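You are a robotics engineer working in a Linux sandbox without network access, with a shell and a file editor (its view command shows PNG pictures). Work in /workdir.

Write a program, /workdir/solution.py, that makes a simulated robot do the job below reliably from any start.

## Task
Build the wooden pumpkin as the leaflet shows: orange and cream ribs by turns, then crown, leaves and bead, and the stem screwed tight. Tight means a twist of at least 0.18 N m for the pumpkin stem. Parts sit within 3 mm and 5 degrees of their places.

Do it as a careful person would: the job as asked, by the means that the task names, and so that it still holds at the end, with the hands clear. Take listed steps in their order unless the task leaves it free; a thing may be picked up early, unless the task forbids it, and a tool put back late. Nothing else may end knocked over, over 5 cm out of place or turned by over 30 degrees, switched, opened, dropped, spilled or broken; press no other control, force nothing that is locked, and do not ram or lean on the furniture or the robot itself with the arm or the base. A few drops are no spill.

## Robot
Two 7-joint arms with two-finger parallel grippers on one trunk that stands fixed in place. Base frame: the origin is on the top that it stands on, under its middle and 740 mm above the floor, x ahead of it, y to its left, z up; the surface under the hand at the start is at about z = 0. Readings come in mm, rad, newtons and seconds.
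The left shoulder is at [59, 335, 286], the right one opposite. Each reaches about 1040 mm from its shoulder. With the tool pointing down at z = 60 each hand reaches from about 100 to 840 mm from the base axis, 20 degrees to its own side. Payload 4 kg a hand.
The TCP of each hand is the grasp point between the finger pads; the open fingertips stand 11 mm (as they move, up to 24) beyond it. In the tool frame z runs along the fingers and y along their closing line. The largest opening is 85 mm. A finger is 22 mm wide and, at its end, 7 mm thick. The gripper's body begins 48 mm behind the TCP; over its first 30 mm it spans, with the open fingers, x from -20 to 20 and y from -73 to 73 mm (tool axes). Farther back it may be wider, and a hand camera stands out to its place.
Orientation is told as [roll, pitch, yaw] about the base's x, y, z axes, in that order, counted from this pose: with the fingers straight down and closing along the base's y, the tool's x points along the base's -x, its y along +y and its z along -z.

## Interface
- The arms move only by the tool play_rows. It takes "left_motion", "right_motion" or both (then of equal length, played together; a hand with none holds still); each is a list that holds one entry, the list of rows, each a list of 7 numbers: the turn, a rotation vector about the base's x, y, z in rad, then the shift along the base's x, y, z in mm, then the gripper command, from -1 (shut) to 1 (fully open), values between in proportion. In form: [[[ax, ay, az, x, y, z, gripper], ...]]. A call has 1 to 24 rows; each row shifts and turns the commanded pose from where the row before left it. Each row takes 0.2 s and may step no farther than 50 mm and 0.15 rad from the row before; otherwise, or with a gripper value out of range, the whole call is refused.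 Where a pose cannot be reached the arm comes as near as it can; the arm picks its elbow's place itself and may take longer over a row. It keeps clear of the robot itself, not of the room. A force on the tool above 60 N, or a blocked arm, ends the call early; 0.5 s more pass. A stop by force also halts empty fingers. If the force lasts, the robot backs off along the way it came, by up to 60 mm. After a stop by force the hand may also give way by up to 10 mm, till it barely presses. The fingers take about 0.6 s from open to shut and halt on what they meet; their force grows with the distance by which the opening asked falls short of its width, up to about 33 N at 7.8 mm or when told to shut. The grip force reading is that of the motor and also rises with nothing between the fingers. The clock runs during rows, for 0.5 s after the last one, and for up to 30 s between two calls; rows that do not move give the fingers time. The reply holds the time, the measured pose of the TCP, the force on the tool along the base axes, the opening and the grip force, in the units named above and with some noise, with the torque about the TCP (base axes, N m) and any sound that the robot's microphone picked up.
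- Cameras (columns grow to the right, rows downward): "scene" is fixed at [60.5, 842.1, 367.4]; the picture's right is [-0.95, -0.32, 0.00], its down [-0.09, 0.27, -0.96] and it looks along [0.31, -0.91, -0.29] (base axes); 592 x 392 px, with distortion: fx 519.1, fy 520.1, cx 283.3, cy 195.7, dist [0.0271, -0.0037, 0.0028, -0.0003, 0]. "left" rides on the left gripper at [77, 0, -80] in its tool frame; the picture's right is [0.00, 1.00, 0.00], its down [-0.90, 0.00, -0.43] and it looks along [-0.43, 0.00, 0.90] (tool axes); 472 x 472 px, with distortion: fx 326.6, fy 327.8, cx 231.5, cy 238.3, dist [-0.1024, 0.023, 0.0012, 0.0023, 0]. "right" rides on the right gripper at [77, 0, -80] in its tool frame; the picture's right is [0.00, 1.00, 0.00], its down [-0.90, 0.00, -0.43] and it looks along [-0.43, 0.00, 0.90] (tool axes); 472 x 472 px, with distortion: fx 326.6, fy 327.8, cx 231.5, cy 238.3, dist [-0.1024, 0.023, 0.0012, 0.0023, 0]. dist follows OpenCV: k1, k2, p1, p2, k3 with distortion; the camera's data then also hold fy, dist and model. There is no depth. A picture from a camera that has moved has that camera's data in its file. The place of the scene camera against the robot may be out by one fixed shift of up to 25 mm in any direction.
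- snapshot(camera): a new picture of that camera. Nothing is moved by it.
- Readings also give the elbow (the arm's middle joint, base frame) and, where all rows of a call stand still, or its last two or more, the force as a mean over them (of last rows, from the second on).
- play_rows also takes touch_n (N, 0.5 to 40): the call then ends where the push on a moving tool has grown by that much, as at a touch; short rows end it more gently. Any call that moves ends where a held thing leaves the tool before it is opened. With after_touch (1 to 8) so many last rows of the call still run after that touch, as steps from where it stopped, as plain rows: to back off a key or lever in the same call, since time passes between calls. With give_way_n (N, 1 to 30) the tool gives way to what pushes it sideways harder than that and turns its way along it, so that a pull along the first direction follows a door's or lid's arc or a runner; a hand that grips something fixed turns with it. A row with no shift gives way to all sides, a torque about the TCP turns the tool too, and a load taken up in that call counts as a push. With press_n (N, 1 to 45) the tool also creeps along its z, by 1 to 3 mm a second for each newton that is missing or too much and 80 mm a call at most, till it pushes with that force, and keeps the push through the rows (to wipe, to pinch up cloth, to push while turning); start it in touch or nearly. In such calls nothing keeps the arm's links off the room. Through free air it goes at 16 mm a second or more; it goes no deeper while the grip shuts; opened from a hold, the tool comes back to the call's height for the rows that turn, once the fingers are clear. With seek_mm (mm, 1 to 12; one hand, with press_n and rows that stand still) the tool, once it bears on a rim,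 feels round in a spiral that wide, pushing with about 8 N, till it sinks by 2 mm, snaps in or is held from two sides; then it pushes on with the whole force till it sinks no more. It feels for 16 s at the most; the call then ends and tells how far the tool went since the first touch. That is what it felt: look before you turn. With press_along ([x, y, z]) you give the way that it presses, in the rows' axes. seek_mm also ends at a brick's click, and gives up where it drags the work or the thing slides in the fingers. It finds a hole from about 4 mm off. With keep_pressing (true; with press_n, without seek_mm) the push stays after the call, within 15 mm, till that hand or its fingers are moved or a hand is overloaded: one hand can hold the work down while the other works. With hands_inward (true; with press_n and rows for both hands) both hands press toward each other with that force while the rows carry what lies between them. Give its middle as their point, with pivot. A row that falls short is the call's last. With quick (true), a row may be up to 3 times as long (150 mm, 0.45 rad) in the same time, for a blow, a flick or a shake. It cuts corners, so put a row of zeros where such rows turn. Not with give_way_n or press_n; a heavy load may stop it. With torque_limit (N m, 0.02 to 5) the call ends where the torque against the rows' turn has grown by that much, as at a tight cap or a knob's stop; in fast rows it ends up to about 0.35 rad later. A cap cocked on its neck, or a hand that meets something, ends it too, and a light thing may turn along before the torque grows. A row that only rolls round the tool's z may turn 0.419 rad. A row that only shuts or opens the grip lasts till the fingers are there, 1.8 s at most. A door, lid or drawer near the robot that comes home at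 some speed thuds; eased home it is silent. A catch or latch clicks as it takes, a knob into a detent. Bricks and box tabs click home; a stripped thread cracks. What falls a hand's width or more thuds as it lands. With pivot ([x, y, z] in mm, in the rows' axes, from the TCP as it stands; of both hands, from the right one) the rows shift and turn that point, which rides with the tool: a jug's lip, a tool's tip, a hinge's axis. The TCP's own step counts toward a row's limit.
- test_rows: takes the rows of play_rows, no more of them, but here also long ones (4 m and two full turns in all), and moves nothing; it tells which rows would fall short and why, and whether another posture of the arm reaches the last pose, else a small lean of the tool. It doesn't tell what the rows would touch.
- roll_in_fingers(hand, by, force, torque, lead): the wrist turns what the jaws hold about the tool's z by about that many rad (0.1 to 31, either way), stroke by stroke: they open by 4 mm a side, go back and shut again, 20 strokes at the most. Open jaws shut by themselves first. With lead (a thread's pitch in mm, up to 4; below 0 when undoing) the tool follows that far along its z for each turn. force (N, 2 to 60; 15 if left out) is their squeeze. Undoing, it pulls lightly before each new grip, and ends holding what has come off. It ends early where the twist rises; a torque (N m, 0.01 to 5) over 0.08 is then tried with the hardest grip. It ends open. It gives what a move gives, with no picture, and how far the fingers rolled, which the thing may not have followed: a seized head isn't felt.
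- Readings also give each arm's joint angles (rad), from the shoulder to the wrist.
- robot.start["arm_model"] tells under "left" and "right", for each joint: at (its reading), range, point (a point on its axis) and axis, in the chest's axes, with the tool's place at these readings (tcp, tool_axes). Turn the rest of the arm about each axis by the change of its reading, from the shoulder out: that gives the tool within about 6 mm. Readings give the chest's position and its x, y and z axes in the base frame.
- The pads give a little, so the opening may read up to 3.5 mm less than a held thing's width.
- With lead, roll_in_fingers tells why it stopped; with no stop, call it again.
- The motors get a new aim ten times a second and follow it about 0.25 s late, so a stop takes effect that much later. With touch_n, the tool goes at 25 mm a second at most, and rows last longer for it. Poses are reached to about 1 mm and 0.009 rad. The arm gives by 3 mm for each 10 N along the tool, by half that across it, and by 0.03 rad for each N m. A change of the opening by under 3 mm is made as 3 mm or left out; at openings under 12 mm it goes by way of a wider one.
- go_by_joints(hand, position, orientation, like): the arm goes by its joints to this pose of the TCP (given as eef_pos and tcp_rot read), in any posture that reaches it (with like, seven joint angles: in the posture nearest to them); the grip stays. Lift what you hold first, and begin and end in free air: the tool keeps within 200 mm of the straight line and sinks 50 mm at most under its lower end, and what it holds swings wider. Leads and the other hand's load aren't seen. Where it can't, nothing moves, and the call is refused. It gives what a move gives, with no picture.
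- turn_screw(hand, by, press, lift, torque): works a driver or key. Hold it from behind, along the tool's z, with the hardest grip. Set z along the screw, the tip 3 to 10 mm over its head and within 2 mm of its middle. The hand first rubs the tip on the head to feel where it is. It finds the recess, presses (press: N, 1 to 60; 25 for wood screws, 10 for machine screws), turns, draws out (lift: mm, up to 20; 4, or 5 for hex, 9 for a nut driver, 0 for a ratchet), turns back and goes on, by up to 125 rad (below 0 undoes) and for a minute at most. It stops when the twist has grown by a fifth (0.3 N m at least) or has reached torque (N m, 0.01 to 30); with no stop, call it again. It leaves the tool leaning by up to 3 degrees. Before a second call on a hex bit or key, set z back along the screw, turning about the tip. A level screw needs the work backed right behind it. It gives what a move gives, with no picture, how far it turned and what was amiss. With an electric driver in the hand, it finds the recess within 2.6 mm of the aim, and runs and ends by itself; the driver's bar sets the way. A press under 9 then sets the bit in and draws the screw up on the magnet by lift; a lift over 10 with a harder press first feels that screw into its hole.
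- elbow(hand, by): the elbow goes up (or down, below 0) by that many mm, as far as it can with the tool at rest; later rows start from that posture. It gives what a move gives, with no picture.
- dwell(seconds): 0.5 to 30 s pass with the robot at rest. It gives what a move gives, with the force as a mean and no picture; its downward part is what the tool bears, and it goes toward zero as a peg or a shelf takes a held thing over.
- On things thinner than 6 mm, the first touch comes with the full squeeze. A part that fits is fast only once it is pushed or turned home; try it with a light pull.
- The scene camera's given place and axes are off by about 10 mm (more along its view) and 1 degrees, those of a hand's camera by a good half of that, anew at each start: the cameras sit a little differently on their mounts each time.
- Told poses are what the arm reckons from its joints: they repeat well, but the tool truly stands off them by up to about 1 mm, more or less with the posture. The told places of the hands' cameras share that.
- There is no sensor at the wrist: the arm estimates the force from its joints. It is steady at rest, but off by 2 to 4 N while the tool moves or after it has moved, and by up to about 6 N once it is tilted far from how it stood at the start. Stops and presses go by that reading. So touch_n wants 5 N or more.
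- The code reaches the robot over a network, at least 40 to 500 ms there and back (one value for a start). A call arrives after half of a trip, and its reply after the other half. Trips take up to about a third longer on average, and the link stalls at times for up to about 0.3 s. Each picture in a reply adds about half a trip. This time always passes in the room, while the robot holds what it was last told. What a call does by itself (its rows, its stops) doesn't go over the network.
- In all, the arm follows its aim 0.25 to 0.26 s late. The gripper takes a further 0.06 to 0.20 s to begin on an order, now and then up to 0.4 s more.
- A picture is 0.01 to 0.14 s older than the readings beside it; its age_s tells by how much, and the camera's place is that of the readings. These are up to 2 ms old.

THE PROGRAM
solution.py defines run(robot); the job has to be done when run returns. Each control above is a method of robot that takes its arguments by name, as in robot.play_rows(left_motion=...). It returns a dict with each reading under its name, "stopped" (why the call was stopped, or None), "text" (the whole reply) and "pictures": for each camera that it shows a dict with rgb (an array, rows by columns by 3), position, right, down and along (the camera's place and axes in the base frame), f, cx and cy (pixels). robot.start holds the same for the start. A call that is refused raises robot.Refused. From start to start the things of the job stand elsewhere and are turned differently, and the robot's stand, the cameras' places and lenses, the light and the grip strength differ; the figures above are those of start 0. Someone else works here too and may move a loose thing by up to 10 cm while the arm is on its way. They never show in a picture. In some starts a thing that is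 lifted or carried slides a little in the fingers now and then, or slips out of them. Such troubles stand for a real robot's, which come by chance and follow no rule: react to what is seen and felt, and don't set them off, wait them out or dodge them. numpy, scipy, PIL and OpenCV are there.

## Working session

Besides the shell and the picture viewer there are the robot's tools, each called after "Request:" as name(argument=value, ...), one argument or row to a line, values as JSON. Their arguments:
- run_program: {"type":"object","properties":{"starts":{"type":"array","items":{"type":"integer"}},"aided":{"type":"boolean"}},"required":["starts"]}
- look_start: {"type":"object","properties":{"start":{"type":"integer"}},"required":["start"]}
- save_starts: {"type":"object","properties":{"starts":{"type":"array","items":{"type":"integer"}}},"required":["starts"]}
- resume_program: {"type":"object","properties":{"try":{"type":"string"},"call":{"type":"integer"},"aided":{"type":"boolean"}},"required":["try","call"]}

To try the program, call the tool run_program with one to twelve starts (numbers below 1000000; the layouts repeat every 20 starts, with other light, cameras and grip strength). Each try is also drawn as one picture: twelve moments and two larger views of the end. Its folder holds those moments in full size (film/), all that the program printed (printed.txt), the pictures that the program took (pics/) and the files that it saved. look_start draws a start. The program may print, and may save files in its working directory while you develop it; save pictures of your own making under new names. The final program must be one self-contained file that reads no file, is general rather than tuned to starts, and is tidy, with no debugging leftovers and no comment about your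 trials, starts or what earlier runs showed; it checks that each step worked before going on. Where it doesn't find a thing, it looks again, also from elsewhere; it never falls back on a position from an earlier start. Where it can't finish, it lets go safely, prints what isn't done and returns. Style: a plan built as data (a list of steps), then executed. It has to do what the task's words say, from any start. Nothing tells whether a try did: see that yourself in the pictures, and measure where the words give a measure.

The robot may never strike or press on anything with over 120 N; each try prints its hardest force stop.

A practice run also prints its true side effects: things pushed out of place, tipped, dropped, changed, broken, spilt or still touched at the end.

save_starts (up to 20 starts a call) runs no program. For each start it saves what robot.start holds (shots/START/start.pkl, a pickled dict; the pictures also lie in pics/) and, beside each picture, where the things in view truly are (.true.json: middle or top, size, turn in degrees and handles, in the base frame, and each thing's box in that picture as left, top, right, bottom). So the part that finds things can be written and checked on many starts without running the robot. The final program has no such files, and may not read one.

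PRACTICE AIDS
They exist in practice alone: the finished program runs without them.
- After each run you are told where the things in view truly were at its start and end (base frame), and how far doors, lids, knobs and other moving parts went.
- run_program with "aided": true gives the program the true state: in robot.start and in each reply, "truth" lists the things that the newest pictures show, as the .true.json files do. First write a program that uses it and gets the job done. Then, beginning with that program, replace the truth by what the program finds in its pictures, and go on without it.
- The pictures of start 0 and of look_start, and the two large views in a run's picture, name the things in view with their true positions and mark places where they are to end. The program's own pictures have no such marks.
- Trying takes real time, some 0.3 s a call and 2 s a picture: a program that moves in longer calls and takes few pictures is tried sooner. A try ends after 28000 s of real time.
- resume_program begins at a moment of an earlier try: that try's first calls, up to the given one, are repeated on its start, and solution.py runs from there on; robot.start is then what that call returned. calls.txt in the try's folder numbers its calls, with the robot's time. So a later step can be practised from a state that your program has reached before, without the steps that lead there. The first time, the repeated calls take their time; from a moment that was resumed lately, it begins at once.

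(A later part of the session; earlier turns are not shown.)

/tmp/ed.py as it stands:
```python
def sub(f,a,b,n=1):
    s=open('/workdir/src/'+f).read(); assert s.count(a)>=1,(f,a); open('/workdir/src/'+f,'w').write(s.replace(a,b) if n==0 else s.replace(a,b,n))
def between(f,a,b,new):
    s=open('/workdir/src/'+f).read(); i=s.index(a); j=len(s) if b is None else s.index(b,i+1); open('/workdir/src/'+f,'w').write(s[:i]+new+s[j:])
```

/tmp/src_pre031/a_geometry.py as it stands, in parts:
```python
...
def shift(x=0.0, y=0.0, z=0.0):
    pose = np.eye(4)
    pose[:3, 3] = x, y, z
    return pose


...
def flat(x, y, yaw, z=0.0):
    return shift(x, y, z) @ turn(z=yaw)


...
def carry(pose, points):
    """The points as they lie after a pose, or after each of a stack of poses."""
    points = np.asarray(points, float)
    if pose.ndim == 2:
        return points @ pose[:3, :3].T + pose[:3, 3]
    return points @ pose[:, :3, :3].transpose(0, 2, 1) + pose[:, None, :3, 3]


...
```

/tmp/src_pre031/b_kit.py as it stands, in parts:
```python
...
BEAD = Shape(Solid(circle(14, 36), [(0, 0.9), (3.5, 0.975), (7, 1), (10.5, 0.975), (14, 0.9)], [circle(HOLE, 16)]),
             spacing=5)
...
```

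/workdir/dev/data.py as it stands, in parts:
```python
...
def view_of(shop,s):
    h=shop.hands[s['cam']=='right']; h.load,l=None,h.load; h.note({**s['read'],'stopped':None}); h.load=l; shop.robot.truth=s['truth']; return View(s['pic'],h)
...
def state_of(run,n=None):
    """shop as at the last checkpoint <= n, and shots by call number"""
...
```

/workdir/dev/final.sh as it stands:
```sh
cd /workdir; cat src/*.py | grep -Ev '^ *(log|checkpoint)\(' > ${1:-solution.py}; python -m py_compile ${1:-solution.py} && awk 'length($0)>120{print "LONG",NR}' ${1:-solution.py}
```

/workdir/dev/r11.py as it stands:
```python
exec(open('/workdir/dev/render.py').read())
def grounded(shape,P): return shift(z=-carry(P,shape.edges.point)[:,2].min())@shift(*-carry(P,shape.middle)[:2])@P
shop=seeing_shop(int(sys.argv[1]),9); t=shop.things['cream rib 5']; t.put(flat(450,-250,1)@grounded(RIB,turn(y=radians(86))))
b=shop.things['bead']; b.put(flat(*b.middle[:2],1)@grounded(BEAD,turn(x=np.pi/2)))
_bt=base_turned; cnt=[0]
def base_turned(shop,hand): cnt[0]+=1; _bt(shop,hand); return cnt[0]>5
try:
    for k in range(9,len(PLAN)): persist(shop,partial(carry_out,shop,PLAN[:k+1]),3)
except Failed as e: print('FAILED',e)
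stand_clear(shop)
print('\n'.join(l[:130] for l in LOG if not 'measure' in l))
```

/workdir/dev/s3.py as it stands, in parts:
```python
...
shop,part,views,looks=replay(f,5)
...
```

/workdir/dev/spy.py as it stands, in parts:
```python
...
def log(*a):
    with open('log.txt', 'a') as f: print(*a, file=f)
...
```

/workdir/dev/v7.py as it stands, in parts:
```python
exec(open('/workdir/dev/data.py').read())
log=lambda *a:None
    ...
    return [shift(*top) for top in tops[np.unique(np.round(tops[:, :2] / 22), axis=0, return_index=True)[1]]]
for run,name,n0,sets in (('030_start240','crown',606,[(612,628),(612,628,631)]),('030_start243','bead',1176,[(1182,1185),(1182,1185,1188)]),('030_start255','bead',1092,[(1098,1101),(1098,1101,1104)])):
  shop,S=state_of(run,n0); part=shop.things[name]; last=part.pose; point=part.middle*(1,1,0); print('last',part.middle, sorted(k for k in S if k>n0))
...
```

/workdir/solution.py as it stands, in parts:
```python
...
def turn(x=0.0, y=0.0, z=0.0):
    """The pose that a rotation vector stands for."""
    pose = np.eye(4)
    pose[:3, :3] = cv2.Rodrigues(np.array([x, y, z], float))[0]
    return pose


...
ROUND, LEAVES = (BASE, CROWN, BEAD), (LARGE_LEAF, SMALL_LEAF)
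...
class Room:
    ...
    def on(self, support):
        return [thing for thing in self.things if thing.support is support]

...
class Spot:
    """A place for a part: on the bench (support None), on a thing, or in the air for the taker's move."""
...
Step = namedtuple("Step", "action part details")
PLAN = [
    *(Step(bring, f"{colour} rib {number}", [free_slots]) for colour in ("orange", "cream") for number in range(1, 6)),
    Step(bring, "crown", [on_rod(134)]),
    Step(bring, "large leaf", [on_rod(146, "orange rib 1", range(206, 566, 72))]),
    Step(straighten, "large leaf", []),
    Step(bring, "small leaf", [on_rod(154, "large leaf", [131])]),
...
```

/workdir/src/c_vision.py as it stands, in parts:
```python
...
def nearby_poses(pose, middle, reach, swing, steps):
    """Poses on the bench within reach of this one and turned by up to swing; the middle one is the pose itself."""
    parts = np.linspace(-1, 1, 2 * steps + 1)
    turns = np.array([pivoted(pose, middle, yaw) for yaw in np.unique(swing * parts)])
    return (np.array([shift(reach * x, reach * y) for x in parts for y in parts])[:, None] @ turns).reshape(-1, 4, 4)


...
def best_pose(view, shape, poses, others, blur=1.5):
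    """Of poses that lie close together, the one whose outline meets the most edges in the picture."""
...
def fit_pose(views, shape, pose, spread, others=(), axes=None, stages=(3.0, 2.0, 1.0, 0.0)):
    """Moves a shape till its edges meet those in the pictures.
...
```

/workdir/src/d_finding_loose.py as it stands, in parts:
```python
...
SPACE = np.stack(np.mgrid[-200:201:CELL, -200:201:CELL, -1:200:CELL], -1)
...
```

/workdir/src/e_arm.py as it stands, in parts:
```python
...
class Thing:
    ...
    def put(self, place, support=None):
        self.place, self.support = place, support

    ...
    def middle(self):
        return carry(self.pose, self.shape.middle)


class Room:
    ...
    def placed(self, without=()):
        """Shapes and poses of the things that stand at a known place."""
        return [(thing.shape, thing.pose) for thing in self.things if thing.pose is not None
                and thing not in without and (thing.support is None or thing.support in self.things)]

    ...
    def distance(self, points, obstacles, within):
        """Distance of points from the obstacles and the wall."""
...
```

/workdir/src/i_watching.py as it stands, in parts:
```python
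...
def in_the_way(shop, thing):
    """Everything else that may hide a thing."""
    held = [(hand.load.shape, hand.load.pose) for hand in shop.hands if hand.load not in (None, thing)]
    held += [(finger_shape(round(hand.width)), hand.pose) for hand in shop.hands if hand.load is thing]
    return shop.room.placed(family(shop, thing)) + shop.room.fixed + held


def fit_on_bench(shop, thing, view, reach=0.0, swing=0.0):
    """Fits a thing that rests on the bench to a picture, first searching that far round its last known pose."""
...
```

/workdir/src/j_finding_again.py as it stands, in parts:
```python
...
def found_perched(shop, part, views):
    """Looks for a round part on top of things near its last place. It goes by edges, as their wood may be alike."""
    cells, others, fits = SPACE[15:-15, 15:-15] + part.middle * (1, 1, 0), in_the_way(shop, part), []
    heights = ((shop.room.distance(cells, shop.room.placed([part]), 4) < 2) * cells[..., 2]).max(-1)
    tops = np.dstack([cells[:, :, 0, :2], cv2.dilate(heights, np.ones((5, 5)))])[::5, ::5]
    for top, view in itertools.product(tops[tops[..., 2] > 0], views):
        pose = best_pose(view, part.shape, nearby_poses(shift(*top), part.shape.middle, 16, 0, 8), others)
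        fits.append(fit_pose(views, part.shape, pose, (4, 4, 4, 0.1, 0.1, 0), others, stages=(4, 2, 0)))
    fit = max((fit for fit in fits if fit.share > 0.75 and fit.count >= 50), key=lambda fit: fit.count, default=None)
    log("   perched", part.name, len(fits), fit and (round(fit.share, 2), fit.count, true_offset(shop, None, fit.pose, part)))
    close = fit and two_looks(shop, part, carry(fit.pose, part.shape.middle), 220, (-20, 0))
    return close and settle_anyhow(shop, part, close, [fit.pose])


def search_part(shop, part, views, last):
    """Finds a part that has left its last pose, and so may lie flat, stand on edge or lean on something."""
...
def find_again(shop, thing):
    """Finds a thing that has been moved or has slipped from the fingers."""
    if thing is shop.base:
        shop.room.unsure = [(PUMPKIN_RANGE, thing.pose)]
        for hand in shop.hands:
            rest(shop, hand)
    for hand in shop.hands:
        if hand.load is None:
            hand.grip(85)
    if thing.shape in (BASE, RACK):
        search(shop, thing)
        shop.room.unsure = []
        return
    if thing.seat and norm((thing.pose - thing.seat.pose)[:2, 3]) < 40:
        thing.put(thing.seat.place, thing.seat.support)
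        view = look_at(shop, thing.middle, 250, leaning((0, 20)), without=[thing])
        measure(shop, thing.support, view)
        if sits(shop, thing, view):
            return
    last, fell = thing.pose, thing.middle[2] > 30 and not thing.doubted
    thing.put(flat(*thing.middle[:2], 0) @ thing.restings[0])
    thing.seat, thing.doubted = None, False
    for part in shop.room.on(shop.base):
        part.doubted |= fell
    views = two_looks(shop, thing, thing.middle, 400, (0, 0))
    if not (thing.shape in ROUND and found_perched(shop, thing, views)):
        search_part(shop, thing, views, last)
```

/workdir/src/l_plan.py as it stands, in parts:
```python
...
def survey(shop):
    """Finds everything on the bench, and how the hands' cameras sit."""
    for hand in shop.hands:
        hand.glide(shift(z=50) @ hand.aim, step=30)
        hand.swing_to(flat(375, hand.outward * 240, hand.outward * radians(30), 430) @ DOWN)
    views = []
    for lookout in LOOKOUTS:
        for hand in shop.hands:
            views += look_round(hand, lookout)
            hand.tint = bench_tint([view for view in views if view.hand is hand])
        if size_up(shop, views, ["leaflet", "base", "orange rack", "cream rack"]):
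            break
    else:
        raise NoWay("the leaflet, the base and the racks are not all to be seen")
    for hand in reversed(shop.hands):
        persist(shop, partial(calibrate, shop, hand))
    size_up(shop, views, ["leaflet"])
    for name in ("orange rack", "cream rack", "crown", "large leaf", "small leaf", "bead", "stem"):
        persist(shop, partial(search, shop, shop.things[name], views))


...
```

```bash
cd /workdir && cat > dev/v8.py <<'EOF'
exec(open('/workdir/dev/data.py').read())
for run,name,n0,ns,cl in (('030_start240','crown',606,(612,628),(631,634)),('030_start243','bead',1176,(1182,1185),(1182,1185)),('030_start255','bead',1092,(1098,1101),(1098,1101))):
  shop,S=state_of(run,n0); part=shop.things[name]; last=part.pose; point=part.middle*(1,1,0)
  part.put(flat(*point[:2],0)@part.restings[0])
  two_looks=lambda *a: [view_of(shop,S[n]) for n in cl]
  t=time.time(); print(run,found_perched(shop,part,[view_of(shop,S[n]) for n in ns]),time.time()-t,flush=True)
EOF
export OMP_NUM_THREADS=1; timeout 550 python dev/v8.py; (timeout 400 python dev/r11.py 3 2>&1 | tail -60)
```

```text
   perched crown 142 (0.94, 174, 'TRUE [-0.49  0.29 -0.44] tilt 11 (mine 10.7) yaw 135.0 (mine -0.4)')
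   guess crown 0.0 [273.84  21.96   6.  ] 0
   anyhow crown [(0.93, 169), (0.93, 171)] False TRUE [-0.18  0.02 -0.7 ] tilt 11 (mine 10.7) yaw 135.0 (mine -1.4)
030_start240 True 11.166231870651245
   perched bead 140 None
030_start243 None 9.422264337539673
   perched bead 218 (0.9, 119, 'TRUE [-1.16  0.51 -0.18] tilt 0 (mine 1.2) yaw 102.0 (mine 0.0)')
   guess bead 0.21 [ 543.37 -488.14    7.  ] 0
   anyhow bead [(0.87, 115), (0.88, 116)] False TRUE [-1.16  0.52 -0.18] tilt 0 (mine 1.2) yaw 102.0 (mine -2.2)
030_start255 True 14.185269594192505
cream rib 5 right cost 1.95 to hand call 0 t 0 cpu 1
   gripped True 6 6 0
   hold cream rib 5 0.58 28 [-0.35 -0.   -0.89] [-0.  0.  0.] width 6 
   hold cream rib 5 0.72 36 [ 0. -0.  0.] [-0.  0.  0.] width 6 
   hold cream rib 5 0.96 129 [-0.22 -1.42 -1.09] [-0.   -8.36  0.  ] width 6 
   side pads 0.65 30 [ 1.02 -1.42 -0.54]
   gripped True 6 6 0
cream rib 5 left cost 1.31 to base call 0 t 39.099999999999994 cpu 4
   hold cream rib 5 0.93 39 [ 2.39  0.01 -1.9 ] [ 0.  0. -0.] width 6 
   hold cream rib 5 0.95 38 [0.   0.01 0.  ] [ 0.  0. -0.] width 6 
   sits cream rib 5 0.99 77 [0.63 0.19 2.6 ] [ 3.36 44.49 -0.57] 
crown right cost 0.97 to base call 0 t 55.1 cpu 5
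   gripped True 66 66 0
   hold crown 0.97 91 [ 0.35  0.03 -0.57] [  0.24   5.11 -17.69] width 66 
   sits crown 0.83 77 [0.21 0.41 0.5 ] [-5.39  9.57 -2.89] 
large leaf left cost 4.81 to base call 0 t 82.30000000000001 cpu 7
   gripped True 26 26 0
   hold large leaf 0.89 49 [ 0.11  0.04 -0.35] [-0.15  0.65 -1.56] width 26 
   sits large leaf 0.93 96 [-2.45  0.07  2.15] [0.75 4.65 2.98] 
small leaf right cost 3.25 to base call 0 t 106.30000000000001 cpu 10
   gripped True 26 26 0
   hold small leaf 0.87 72 [ 0.85 -0.02 -0.6 ] [ -3.19 -29.57  -0.62] width 26 
   sits small leaf 1.0 71 [ 0.06 -0.03  0.94] [ -2.4  -16.8    0.96] 
bead right cost 9.01 to base call 0 t 131.10000000000002 cpu 13
   gripped True 28 28 0
   hold bead 0.93 40 [ 0.54  0.01 -0.72] [-0.37 -7.23 -4.11] width 28 
   sits bead 0.98 54 [-0.05  0.68  1.04] [-18.79   1.57  -1.71] 
stem right cost 5.68 to [ 600. -350.    0.] call 0 t 155.00000000000006 cpu 17
   gripped True 26 26 0
   hold stem 0.93 54 [ 1.01  0.04 -1.1 ] [-4.44  8.22  1.26] width 26 
stem right cost 1.06 to base call 0 t 180.2000000000001 cpu 19
   gripped True 23 23 0
   hold stem 1.0 42 [ 1.44 -0.02 -1.49] [ -1.14 -15.55   2.95] width 23 
   sits stem 1.0 91 [ 0.67 -0.4   1.46] [ 2.02 12.86  1.34] 
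   gripped True 23 23 0
   stroke 23.04 [203.64 -49.81 242.74] 23 0
   stroke 20.94 [203.64 -49.81 242.74] 23 0
   stroke 18.85 [203.64 -49.81 242.74] 23 0
   stroke 16.76 [203.64 -49.81 242.74] 23 0
   stroke 14.66 [203.64 -49.81 242.74] 23 0
   stroke 12.57 [203.64 -49.81 242.74] 23 0
   stroke 10.47 [203.64 -49.81 242.74] 23 0
   stroke 8.38 [203.64 -49.81 242.74] 23 0
   stroke 6.28 [203.64 -49.81 242.74] 23 0
   stroke 4.19 [203.64 -49.81 242.74] 23 0
   stroke 2.09 [203.64 -49.81 242.74] 23 0
   stroke 0.0 [203.64 -49.81 242.74] 23 0
   stroke -0.21 [203.64 -49.81 242.74] 23 0
      base turned? 0.9 922 -0.0 [0.12 0.22 0.67]
   stroke -0.42 [203.64 -49.81 242.74] 23 0
      base turned? 0.89 954 0.0 [0.17 0.16 0.67]
   stroke -0.63 [203.64 -49.81 242.74] 23 0
      base turned? 0.88 950 -0.0 [0.19 0.15 0.69]
   stroke -0.84 [203.64 -49.81 242.74] 23 0
      base turned? 0.45 476 0.0 [-0.22  0.16 -3.09]
   stroke -1.05 [203.64 -49.81 242.74] 23 0
      base turned? 0.87 973 -0.0 [0.27 0.02 0.68]
   stroke -1.26 [203.64 -49.81 242.74] 23 0
      base turned? 0.86 956 -0.0 [0.25 0.02 0.65]
```

```bash
cd /workdir && cat > dev/v9.py <<'EOF'
exec(open('/workdir/dev/data.py').read())
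shop,S=state_of('030_start243',1176); part=shop.things['bead']; part.put(flat(*part.middle[:2],0)); others=in_the_way(shop,part)
V={n:view_of(shop,S[n]) for n in (1182,1185,1188)}
for n,v in V.items():
    for z in (14,11):
        p=best_pose(v,BEAD,nearby_poses(shift(360,-280,z),BEAD.middle,16,0,8),others); f=fit_pose([v],BEAD,p,(4,4,1,.05,.05,0),others,stages=(4,2,0)); print(n,z,carry(p,BEAD.middle),f.share,f.count,f.tried,carry(f.pose,BEAD.middle))
f=fit_pose([V[1182],V[1185]],BEAD,shift(356,-287,14),(4,4,4,.1,.1,0),others,stages=(4,2,0)); print(f.share,f.count,f.tried,carry(f.pose,BEAD.middle))
for r in ('orange rack','cream rack'):
    t=shop.things[r]; print(r,t.middle,carry(inv(t.pose),np.array([356,-287,14.])), [ (fit_on_bench(shop,t,v).pose-t.pose)[:3,3] for v in V.values()])
cells=SPACE[15:-15,15:-15]+part.middle*(1,1,0)
heights = ((shop.room.distance(cells, shop.room.placed([part]), 4) < 2) * cells[..., 2]).max(-1)
tops = np.dstack([cells[:, :, 0, :2], cv2.dilate(heights, np.ones((5, 5)))])[::5, ::5].reshape(-1,3); print(tops[norm(tops[:,:2]-(356,-287),axis=1)<30])
EOF
export OMP_NUM_THREADS=1; timeout 550 python dev/v9.py
```

```text
1182 14 [ 358. -288.   21.] 0.6730769230769231 35 52 [ 357.22 -288.04   20.75]
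1182 11 [ 356. -288.   18.] 0.6981132075471698 37 53 [ 356.72 -287.46   17.69]
1185 14 [ 358. -288.   21.] 0.6470588235294118 44 68 [ 357.32 -287.01   20.85]
1185 11 [ 358. -288.   18.] 0.7592592592592593 41 54 [ 358.8  -288.67   17.61]
1188 14 [ 376. -276.   21.] 0.35294117647058826 24 68 [ 380.08 -276.54   21.66]
1188 11 [ 362. -290.   18.] 0.574468085106383 27 47 [ 359.52 -289.77   17.61]
0.6052631578947368 69 114 [ 357.46 -287.12   20.61]
orange rack [299.86 200.27  55.12] [526.21  55.61  13.69] [array([1.21, 2.01, 0.16]), array([ 0. ,  0. , -0.1]), array([ 0. ,  0. , -0.1])]
cream rack [ 300.46 -301.01   54.94] [ 52.85 -55.4   13.86] [array([0.14, 0.15, 0.83]), array([-0.25, -0.56, -0.35]), array([-0.98, -1.23, -1.05])]
[[ 331.31 -302.41  111.  ]
 [ 331.31 -282.41   15.  ]
 [ 351.31 -302.41  111.  ]
 [ 351.31 -282.41   15.  ]
 [ 351.31 -262.41   15.  ]
 [ 371.31 -302.41  111.  ]
 [ 371.31 -282.41   15.  ]
 [ 371.31 -262.41   15.  ]]
```

```bash
cd /workdir && python - <<'EOF'
exec(open('/workdir/dev/ed.py').read())
sub('j_finding_again.py','fit.share > 0.75 and fit.count >= 50), key','fit.share > 0.55 and fit.count >= 50), key')
EOF
grep -n "checkpoint\|MISHAP" runs/030_start248/log.txt | sed -n 1,40p; cat > dev/doubt.py <<'EOF'

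_resumed = resumed_shop
def resumed_shop(*a):
    shop = _resumed(*a)
    for part in shop.room.on(shop.base): part.doubted = True
    return shop
EOF
python dev/state.py 030_start248 643 && sh dev/build.sh dev/spy.py dev/_state.py dev/doubt.py && python -m py_compile solution.py && echo ok
```

```text
43:checkpoint 107 surveyed t 272.7
49:MISHAP Lost('the orange rib 1 is not where it was') call 120
50:checkpoint 120 mishap t 295.5
64:checkpoint 153 orange rib 1 t 363.4
75:checkpoint 172 orange rib 1 t 396.8
88:checkpoint 198 orange rib 2 t 440.8
101:checkpoint 221 orange rib 3 t 474.2
106:MISHAP Lost('the orange rib 4 is not where it was') call 233
107:checkpoint 233 mishap t 494.6
121:checkpoint 264 orange rib 4 t 553.6
133:checkpoint 283 orange rib 4 t 583.3
138:MISHAP Lost('the orange rib 5 is not where it was') call 295
139:checkpoint 295 mishap t 606.4
154:MISHAP Failed('the orange rib 5 was not taken over') call 325
155:checkpoint 325 mishap t 670.6
160:MISHAP Lost('the orange rib 5 is not where it was') call 330
161:checkpoint 330 mishap t 684.4
175:MISHAP Lost('the orange rib 5 is not where it was') call 356
176:checkpoint 356 mishap t 745.5
192:MISHAP Lost('the orange rib 5 is not where it was') call 381
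193:checkpoint 381 mishap t 801.9
207:checkpoint 415 orange rib 5 t 873.8
218:checkpoint 431 orange rib 5 t 900.9
233:checkpoint 460 cream rib 1 t 942.3
246:checkpoint 484 cream rib 2 t 983.6
265:checkpoint 526 cream rib 3 t 1048.4
271:MISHAP Lost('the cream rib 4 is not where it was') call 539
272:checkpoint 539 mishap t 1072.6
285:MISHAP Lost('the cream rib 4 is not where it was') call 566
286:checkpoint 566 mishap t 1138.5
302:checkpoint 599 cream rib 4 t 1202.3
313:checkpoint 616 cream rib 4 t 1232.8
327:checkpoint 643 cream rib 5 t 1277.9
333:MISHAP Lost('the crown is not where it was') call 656
334:checkpoint 656 mishap t 1311.2
355:MISHAP Lost('the crown is not where it was') call 694
356:checkpoint 694 mishap t 1373.0
364:MISHAP Lost('the large leaf is not where it was') call 713
365:checkpoint 713 mishap t 1410.7
439:MISHAP Failed('the large leaf does not go in') call 838
ok
```

Request:
resume_program(
  try="030_start248",
  call=643,
  aided=true,
)

```text
start 248: the program ran to its end; ended at 1800 s after 300 calls; force stops 0; side effects: none; picture: runs/031_start248/film.png
truly, at the start (base frame, mm): pumpkin base middle [251.0, 271.0, 92.0], turned -45.0 degrees; orange rib middle [216.0, 533.0, 69.0], turned -90.0 degrees; orange rib middle [258.0, 533.0, 69.0], turned -90.0 degrees; orange rib middle [300.0, 533.0, 69.0], turned -90.0 degrees; orange rib middle [342.0, 533.0, 69.0], turned -90.0 degrees; orange rib middle [384.0, 533.0, 69.0], turned -90.0 degrees; cream rib middle [216.0, 67.0, 69.0], turned 90.0 degrees; cream rib middle [258.0, 67.0, 69.0], turned 90.0 degrees; cream rib middle [300.0, 67.0, 69.0], turned 90.0 degrees; cream rib middle [342.0, 67.0, 69.0], turned 90.0 degrees; cream rib middle [384.0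, 67.0, 69.0], turned 90.0 degrees; crown disc middle [70.0, 555.0, 6.0], turned 81.0 degrees; large leaf middle [360.0, 689.0, 4.0], turned 160.0 degrees; small leaf middle [271.0, -147.0, 4.0], turned -136.0 degrees; wooden bead middle [309.0, -73.0, 7.0], turned 87.0 degrees; pumpkin stem middle [476.0, -162.0, 12.0], turned -108.0 degrees
truly, at the end (base frame, mm): pumpkin base middle [250.0, 273.0, 92.0], turned -50.0 degrees; orange rib middle [254.0, 216.0, 79.0], turned -86.0 degrees; orange rib middle [306.0, 259.0, 79.0], turned -14.0 degrees; orange rib middle [280.0, 321.0, 79.0], turned 58.0 degrees; orange rib middle [198.0, 251.0, 79.0], turned -158.0 degrees; orange rib middle [213.0, 316.0, 79.0], turned 130.0 degrees; cream rib middle [195.0, 286.0, 79.0], turned 166.0 degrees; cream rib middle [246.0, 330.0, 79.0], turned 94.0 degrees; cream rib middle [220.0, 224.0, 79.0], turned -122.0 degrees; cream rib middle [303.0, 294.0, 79.0], turned 22.0 degrees; cream rib middle [287.0, 229.0, 79.0], turned -49.0 degrees; crown disc middle [250.0, 272.0, 140.0], turned -11.0 degrees; large leaf middle [274.0, 262.0, 150.0], turned -24.0 degrees; small leaf middle [244.0, 290.0, 158.0], turned 107.0 degrees; wooden bead middle [250.0, 273.0, 169.0], turned -149.0 degrees; pumpkin stem middle [250.0, 273.0, 198.0], turned -178.0 degrees
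```

```bash
cd /workdir && grep -v "measure\|stroke\|sink to" runs/031_start248/log.txt | cut -c1-230 | head -70
```

```text
checkpoint 644 surveyed t 1278.0
   check ribs ['o1 119/129', 'o2 44/123', 'o3 64/71', 'o4 88/88', 'o5 31/32', 'c1 123/127', 'c2 77/105', 'c3 101/109', 'c4 41/43', 'c5 66/70'] call 647
   check ribs ['o1 168/181', 'o2 44/227', 'o3 183/201', 'o4 156/157', 'o5 140/146', 'c1 190/198', 'c2 189/221', 'c3 146/158', 'c4 166/177', 'c5 156/161'] call 652
MISHAP Lost('the orange rib 2 is not where it was') call 652
checkpoint 652 mishap t 1297.6
   search part orange rib 2 0.71 [306.36 264.9   84.43] 0 call 660
   search part orange rib 2 0.73 [307.6  265.09  86.5 ] 1 call 663
   search part orange rib 2 0.74 [307.89 265.08  86.74] 2 call 666
   guess orange rib 2 0.07 [296.47 271.89   3.  ] -176
   anyhow orange rib 2 [(0.92, 295), (0.92, 294), (0.64, 193), (0.46, 141), (0.94, 286), (0.92, 295), (0.29, 81)] False TRUE [-0.62 -0.53 -0.74] tilt 3 (mine 2.7) yaw -6.0 (mine -5.2)
orange rib 2 left cost 0.28 to base call 666 t 1327.2 cpu 18
   gripped True 5.9 6 [-0.1  1.   0. ]
   hold orange rib 2 1.0 47 [ 1.17 -0.27 -1.32] [0. 0. 0.] width 5.9 TRUE [-0.99 -0.13  1.57] tilt 1 (mine 0.0) yaw -10.0 (mine -9.4)
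   hold orange rib 2 0.92 44 [ 0.   -0.27 -0.  ] [0. 0. 0.] width 5.9 TRUE [ 0.17 -0.13  0.25] tilt 1 (mine 0.0) yaw -10.0 (mine -9.4)
   hold orange rib 2 1.0 45 [ 1.46  0.25 -1.47] [-0.  0.  0.] width 5.9 TRUE [-1.27  0.66  1.17] tilt 0 (mine 0.2) yaw -9.0 (mine -9.3)
   hold orange rib 2 0.91 43 [0.   0.26 0.  ] [-0.  0.  0.] width 5.9 TRUE [ 0.2   0.65 -0.3 ] tilt 0 (mine 0.2) yaw -9.0 (mine -9.3)
   sits orange rib 2 1.0 100 [0.4  0.56 0.63] [ 6.44  2.19 -5.32] TRUE [-0.95 -0.41 -1.09] tilt 0 (mine 0.0) yaw -9.0 (mine -9.1)
checkpoint 690 orange rib 2 t 1362.8
crown left cost 2.0 to base call 690 t 1362.8 cpu 19
   gripped True 65.7 66 [0.  0.5 0.4]
   hold crown 0.55 53 [ 3.13 -0.69 -2.7 ] [  -4.9  -126.9    -1.43] width 64.7 TRUE [0.75 0.44 5.59] tilt 0 (mine 7.2) yaw -5.0 (mine -80.8)
   hold crown 0.97 95 [ 4.08 -0.79  2.73] [ 0.85 -2.67  8.48] width 64.7 TRUE [-0.64  0.47  1.22] tilt 0 (mine 0.1) yaw -5.0 (mine -81.4)
   hold crown 0.97 94 [-0.35  0.19  0.39] [ 0.05 -0.06  0.44] width 64.7 TRUE [-0.34 -0.19  0.84] tilt 0 (mine 0.1) yaw -5.0 (mine -81.0)
      seek 0.3507812485888451 [-1.2  0.4  0.4]
   sits crown 0.99 86 [-0.04 -0.32 -0.13] [-0.95 -0.71  1.18] TRUE [-0.42 -0.64 -0.19] tilt 0 (mine 0.0) yaw -7.0 (mine -81.2)
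checkpoint 717 crown t 1407.2
large leaf left cost 1.33 to base call 717 t 1407.2 cpu 21
   gripped True 25.7 26 [-1.1 -0.2  0.4]
   hold large leaf 0.78 80 [ 1.78 -0.16 -2.08] [ -3.87 -12.42  10.12] width 25.7 TRUE [-0.83  0.35  1.19] tilt 0 (mine 0.7) yaw -20.0 (mine -19.5)
   hold large leaf 0.78 80 [ 1.79 -0.16 -2.09] [ -2.89 -12.3    9.96] width 25.7 TRUE [-0.83  0.35  1.2 ] tilt 0 (mine 0.7) yaw -20.0 (mine -19.5)
   hold large leaf 0.75 77 [-0.11 -0.33 -0.15] [-1.26  0.35  3.07] width 25.7 TRUE [-1.75  0.21  1.6 ] tilt 1 (mine 0.3) yaw -19.0 (mine -19.2)
   hold large leaf 0.75 77 [-0.11 -0.33 -0.15] [-1.26  0.35  3.07] width 25.7 TRUE [-1.75  0.21  1.6 ] tilt 1 (mine 0.3) yaw -19.0 (mine -19.2)
   sits large leaf 0.97 84 [-1.23 -0.17 -0.53] [-6.98 -5.82  2.2 ] TRUE [-1.87  0.6  -0.16] tilt 0 (mine 0.0) yaw -19.0 (mine -19.2)
checkpoint 744 large leaf t 1452.2
small leaf left cost 1.58 to base call 744 t 1452.2 cpu 24
   gripped True 25.7 26 [-0.4 -1.   3.1]
   hold small leaf 0.82 71 [-0.77  0.43 -1.79] [  -2.18 -131.71   -9.67] width 25.7 TRUE [-0.24 -0.57 -0.48] tilt 6 (mine 7.5) yaw 112.0 (mine 112.4)
   hold small leaf 0.91 79 [ 0.05 -0.26  0.14] [ 1.23 -2.19  2.98] width 25.7 TRUE [-0.08 -0.27  0.19] tilt 1 (mine 0.6) yaw 112.0 (mine 112.0)
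   sits small leaf 1.0 71 [-0.5  -0.11 -1.66] [ -0.01 131.57   3.63] TRUE [-0.28 -0.76 -1.31] tilt 8 (mine 0.0) yaw 112.0 (mine 111.8)
checkpoint 771 small leaf t 1495.3
bead left cost 1.03 to base call 771 t 1495.3 cpu 26
MISHAP Lost('the bead is not where it was') call 775
checkpoint 775 mishap t 1503.1
   perched bead 104 (0.67, 56, 'TRUE [-42.76 -82.18   1.14] tilt 0 (mine 12.9) yaw 154.0 (mine 0.7)')
   guess bead 0.17 [397.71  21.91   7.  ] 0
   anyhow bead [(0.41, 47), (0.35, 35)] False TRUE ?
   search part bead 0.61 [374.19 -35.04   7.14] 0 call 789
   search part bead 0.74 [374.34 -36.33   8.18] 1 call 793
   search part bead 0.79 [374.46 -35.53   7.09] 2 call 796
   guess bead 0.86 [374.99 -36.     7.  ] 0
   anyhow bead [(0.96, 130), (0.97, 132), (0.96, 131), (0.96, 131), (0.0, 0), (0.0, 0), (0.96, 130), (1.03, 132)] True TRUE [-0.83  0.1   0.  ] tilt 0 (mine 0.0) yaw 154.0 (mine 8.8)
bead left cost 1.89 to base call 796 t 1550.7 cpu 42
   gripped True 27.7 28 [-0.6  0.6  3.6]
   hold bead 0.96 54 [-0.39 -0.33  0.4 ] [-3.47  3.6   5.88] width 27.7 TRUE [ 1.37  0.5  -0.95] tilt 0 (mine 0.2) yaw -145.0 (mine 68.7)
   hold bead 0.96 53 [-0.31  0.11 -0.08] [ 0.52 -0.77 -1.25] width 27.7 TRUE [ 1.33 -0.27 -0.53] tilt 0 (mine 0.1) yaw -145.0 (mine 68.7)
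      seek -0.8776411273311169 [-1.3 -0.4  2. ]
   sits bead 0.96 46 [ 0.65  0.68 -0.26] [-16.22   7.63  -4.32] TRUE [-0.48  0.93  0.07] tilt 0 (mine 0.0) yaw -144.0 (mine 68.9)
checkpoint 819 bead t 1588.8
stem right cost 4.93 to [ 500. -150.    0.] call 819 t 1588.8 cpu 44
   gripped True 28.7 26 [-1.8 -1.1  2.8]
   hold stem 0.82 56 [-0.17  0.9  -0.33] [ 4.02 -5.57  3.26] width 28.7 TRUE [-0.83 -0.34  1.67] tilt 1 (mine 0.5) yaw -150.0 (mine 120.2)
checkpoint 838 stem t 1624.7
stem right cost 1.9 to base call 838 t 1624.7 cpu 45
   gripped True 23.1 23 [-2.2  0.6 -0.6]
   hold stem 0.95 36 [-0.65  0.23 -0.77] [-2.09  6.62 -4.45] width 23.1 TRUE [0.52 0.33 0.52] tilt 0 (mine 0.6) yaw -96.0 (mine 174.0)
   hold stem 0.95 35 [0.33 0.37 0.13] [ 0.17 -2.51  0.8 ] width 23.1 TRUE [-0.53 -0.34  0.79] tilt 0 (mine 0.2) yaw -96.0 (mine 173.9)
   sits stem 0.81 74 [-1.32  0.87 -2.8 ] [-11.07 -11.98   2.12] TRUE [-0.3  -0.33  0.13] tilt 0 (mine 0.0) yaw -96.0 (mine 173.9)
checkpoint 862 stem t 1657.6
   gripped True 23.8 23 [-0.8 -2.   0.4]
      base turned? 0.89 878 -0.2 [-0.08  0.21 -0.03]
```

```bash
cd /workdir && python - <<'EOF'
exec(open('/workdir/dev/ed.py').read())
between('j_finding_again.py','''    last, fell = thing.pose''',None,'''    last, height = thing.pose, thing.middle[2]
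    thing.put(flat(*thing.middle[:2], 0) @ thing.restings[0])
    for part in shop.room.on(shop.base):
        part.doubted |= height > 30 and not thing.doubted
    thing.seat, thing.doubted = None, False
    views = two_looks(shop, thing, thing.middle, 400, (0, 0))
    if not (thing.shape in ROUND and height > 10 and found_perched(shop, thing, views)):
        search_part(shop, thing, views, last)
''')
EOF
cat > dev/x5.py <<'EOF'

_once = []
def perturb(shop, _):
    if not _once:
        _once.append(1)
        for name, a in (("large leaf", 12), ("small leaf", -12)):
            leaf = shop.things[name]; leaf.seat = Spot(leaf.seat.place @ turn(z=radians(a)), shop.base); leaf.doubted = True
        log("NOTE perturbed")
k = [s.part for s in PLAN].index("bead")
PLAN[k + 1:] = [Step(perturb, "bead", []), Step(perturb, "bead", [])]
EOF
sh dev/build.sh dev/spy.py dev/_state.py dev/doubt.py dev/x5.py && python -m py_compile solution.py && echo ok
```

```text
ok
```

Request:
resume_program(
  try="030_start248",
  call=643,
  aided=true,
)

```text
start 248: the program ran to its end; ended at 1633 s after 198 calls; force stops 0; side effects: none; picture: runs/032_start248/film.png
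truly, at the start (base frame, mm): pumpkin base middle [251.0, 271.0, 92.0], turned -45.0 degrees; orange rib middle [216.0, 533.0, 69.0], turned -90.0 degrees; orange rib middle [258.0, 533.0, 69.0], turned -90.0 degrees; orange rib middle [300.0, 533.0, 69.0], turned -90.0 degrees; orange rib middle [342.0, 533.0, 69.0], turned -90.0 degrees; orange rib middle [384.0, 533.0, 69.0], turned -90.0 degrees; cream rib middle [216.0, 67.0, 69.0], turned 90.0 degrees; cream rib middle [258.0, 67.0, 69.0], turned 90.0 degrees; cream rib middle [300.0, 67.0, 69.0], turned 90.0 degrees; cream rib middle [342.0, 67.0, 69.0], turned 90.0 degrees; cream rib middle [384.0, 67.0, 69.0], turned 90.0 degrees; crown disc middle [70.0, 555.0, 6.0], turned 81.0 degrees; large leaf middle [360.0, 689.0, 4.0], turned 160.0 degrees; small leaf middle [271.0, -147.0, 4.0], turned -136.0 degrees; wooden bead middle [309.0, -73.0, 7.0], turned 87.0 degrees; pumpkin stem middle [476.0, -162.0, 12.0], turned -108.0 degrees
truly, at the end (base frame, mm): pumpkin base middle [251.0, 271.0, 92.0], turned -45.0 degrees; orange rib middle [259.0, 214.0, 79.0], turned -81.0 degrees; orange rib middle [307.0, 262.0, 79.0], turned -9.0 degrees; orange rib middle [277.0, 322.0, 79.0], turned 63.0 degrees; orange rib middle [200.0, 245.0, 79.0], turned -153.0 degrees; orange rib middle [210.0, 312.0, 79.0], turned 135.0 degrees; cream rib middle [194.0, 280.0, 79.0], turned 171.0 degrees; cream rib middle [242.0, 328.0, 79.0], turned 99.0 degrees; cream rib middle [225.0, 220.0, 79.0], turned -117.0 degrees; cream rib middle [302.0, 297.0, 79.0], turned 27.0 degrees; cream rib middle [291.0, 231.0, 79.0], turned -45.0 degrees; crown disc middle [251.0, 271.0, 140.0], turned -1.0 degrees; large leaf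 middle [277.0, 268.0, 150.0], turned -7.0 degrees; small leaf middle [248.0, 290.0, 158.0], turned 98.0 degrees; wooden bead middle [251.0, 271.0, 169.0], turned -173.0 degrees
```

```bash
cd /workdir && sed -n '/perturbed/,$p' runs/032_start248/log.txt | cut -c1-230 | head -50
```

```text
NOTE perturbed
   measure base 0.86 804 [-0.09  0.09  0.73] [ 0.   0.  -2.2]
   sits large leaf 1.0 40 [-1.81 -6.4  -1.  ] [   2.87   26.59 -230.06] TRUE [-2.7  -5.78 -1.09] tilt 0 (mine 0.0) yaw -20.0 (mine -7.2)
NOTE straighten large leaf -13.182384144611742
   measure base 0.83 1004 [ 0.05  0.23 -0.54] [0.   0.   1.94]
   gripped True 38.9 39.98225492403697 [-1.2 -0.7  0.3]
   measure base 0.81 963 [ 0.26  0.22 -0.3 ] [0.   0.   2.52]
   sits large leaf 0.94 49 [-1.15  0.82 -0.44] [  3.06 -10.91  14.95] TRUE [-1.1   0.7  -0.25] tilt 0 (mine 0.0) yaw -6.0 (mine -6.9)
   measure base 0.8 688 [-0.66 -0.31  0.54] [ 0.    0.   -1.22]
   sits small leaf 0.4 16 [ 0.44 -4.67 -3.01] [  -6.98  152.53 -236.11] TRUE [-7.53 -2.74 -0.79] tilt 0 (mine 0.0) yaw 125.0 (mine 100.0)
NOTE straighten small leaf 11.870063913186334
   measure base 0.82 932 [ 0.72 -0.51 -0.12] [0.   0.   1.72]
   gripped True 29.0 30.1777034656875 [0.1 0.  1.2]
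   measure base 0.87 981 [ 0.05  0.23 -0.29] [ 0.    0.   -2.66]
   sits small leaf 1.0 46 [ 0.35 -0.17 -1.19] [ -2.56 -16.37 -31.12] TRUE [-0.27  0.65 -0.37] tilt 0 (mine 0.0) yaw 98.0 (mine 100.0)
```

```bash
cd /workdir && sh dev/final.sh && wc -l solution.py && grep -n "log(\|checkpoint\|FORCE\|true_offset\|time\.\|truth\|open(" solution.py; sed -n 1,125p src/a_geometry.py; python - <<'EOF'
import ast,re
src=open('/workdir/solution.py').read(); t=ast.parse(src)
names=[n.name for n in ast.walk(t) if isinstance(n,(ast.FunctionDef,ast.ClassDef))]+[x.id for n in t.body if isinstance(n,ast.Assign) for g in n.targets for x in ast.walk(g) if isinstance(x,ast.Name)]+[(a.asname or a.name) for n in t.body if isinstance(n,(ast.Import,ast.ImportFrom)) for a in n.names]
print([n for n in names if len(re.findall(r'\b'+n+r'\b',src))<2])
for f in ast.walk(t):
    if isinstance(f,ast.FunctionDef):
        st={x.id for x in ast.walk(f) if isinstance(x,ast.Name) and isinstance(x.ctx,ast.Store)}|{a.arg for a in f.args.args}; ld={x.id for x in ast.walk(f) if isinstance(x,ast.Name) and isinstance(x.ctx,ast.Load)}
        if st-ld-{'_','self'}: print(f.name,st-ld-{'_','self'})
EOF
```

```text
2421 solution.py
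535:    red, green, blue = np.log(view.blurred() + 4).transpose(2, 0, 1)
2388:    """Takes these steps; one that is already done, and still holds, takes no time."""
"""Builds the wooden pumpkin: ribs by turns, then crown, leaves, bead and the stem screwed tight.

All lengths are in mm, all poses are 4 x 4 matrices in the robot's base frame.
"""
import itertools
from collections import namedtuple
from contextlib import suppress
from copy import copy
from functools import lru_cache, partial

import cv2
import numpy as np
from numpy import radians
from numpy.linalg import inv, norm
from scipy.interpolate import CubicSpline
from scipy.ndimage import gaussian_filter, gaussian_filter1d, map_coordinates
from scipy.optimize import least_squares
from scipy.sparse.csgraph import dijkstra
from scipy.spatial.transform import Rotation


class Failed(Exception):
    """Something that was tried did not work."""


class NoWay(Failed):
    """There is no way to do something."""


class Lost(Failed):
    """A thing is not where it was thought to be."""

    def __init__(self, thing):
        super().__init__(f"the {thing.name} is not where it was")
        self.thing = thing


# ------------------------------------------------------------------ geometry

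def shift(x=0.0, y=0.0, z=0.0):
    pose = np.eye(4)
    pose[:3, 3] = x, y, z
    return pose


def turn(x=0.0, y=0.0, z=0.0):
    """The pose that a rotation vector stands for."""
    pose = np.eye(4)
    pose[:3, :3] = cv2.Rodrigues(np.array([x, y, z], float))[0]
    return pose


def nudge(change):
    """A shift and a rotation vector, six numbers, as a pose."""
    return shift(*change[:3]) @ turn(*change[3:])


def flat(x, y, yaw, z=0.0):
    return shift(x, y, z) @ turn(z=yaw)


def yaw_of(pose):
    return np.arctan2(pose[1, 0], pose[0, 0])


def level(pose):
    """The pose as it would be upright on the bench."""
    return flat(*pose[:2, 3], yaw_of(pose))


def turn_between(start, end):
    """The rotation vector, in base axes, that leads from one pose to the other."""
    return Rotation.from_matrix(end[:3, :3] @ start[:3, :3].T).as_rotvec()


def apart(first, second):
    """How far two poses differ, a turn counting as the way of a point 100 mm out."""
    return norm((first - second)[:3, 3]) + 100 * norm(first[:3, :3] - second[:3, :3]) / np.sqrt(2)


def carry(pose, points):
    """The points as they lie after a pose, or after each of a stack of poses."""
    points = np.asarray(points, float)
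    if pose.ndim == 2:
        return points @ pose[:3, :3].T + pose[:3, 3]
    return points @ pose[:, :3, :3].transpose(0, 2, 1) + pose[:, None, :3, 3]


def unit(vectors):
    return vectors / np.maximum(norm(vectors, axis=-1, keepdims=True), 1e-9)


def wrap(angle):
    return (angle + np.pi) % (2 * np.pi) - np.pi


def circle(radius, corners=48):
    angles = np.arange(corners) * 2 * np.pi / corners
    return radius * np.column_stack([np.cos(angles), np.sin(angles)])


def oblong(x0, x1, y0, y1):
    return np.array([[x0, y0], [x1, y0], [x1, y1], [x0, y1]], float)


def anticlockwise(outline):
    outline = np.asarray(outline, float)
    return outline if cv2.contourArea(outline.astype(np.float32), True) > 0 else outline[::-1]


# Points on edges, each with its direction, the normals of the two faces that meet there,
# and whether it lies on the rim of a (dark) hole.
Edges = namedtuple("Edges", "point along face other_face rim")


def edge_points(starts, ends, face, other_face, rim=False, spacing=2.5):
    counts = np.maximum(1, np.round(norm(ends - starts, axis=1) / spacing)).astype(int)
    edge = np.repeat(np.arange(len(starts)), counts)
    part = np.concatenate([(np.arange(n) + 0.5) / n for n in counts])[:, None]
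    return Edges(starts[edge] + part * (ends - starts)[edge], unit(ends - starts)[edge],
                 face[edge], other_face[edge], np.full(len(edge), rim))


def join_edges(several):
    return Edges(*(np.concatenate(column) for column in zip(*several)))
[]
```

```bash
cd /workdir && rm -rf /tmp/src_033 && cp -r src /tmp/src_033 && cp solution.py /workdir/dev/final_033.py
```

```text
(no output)
```

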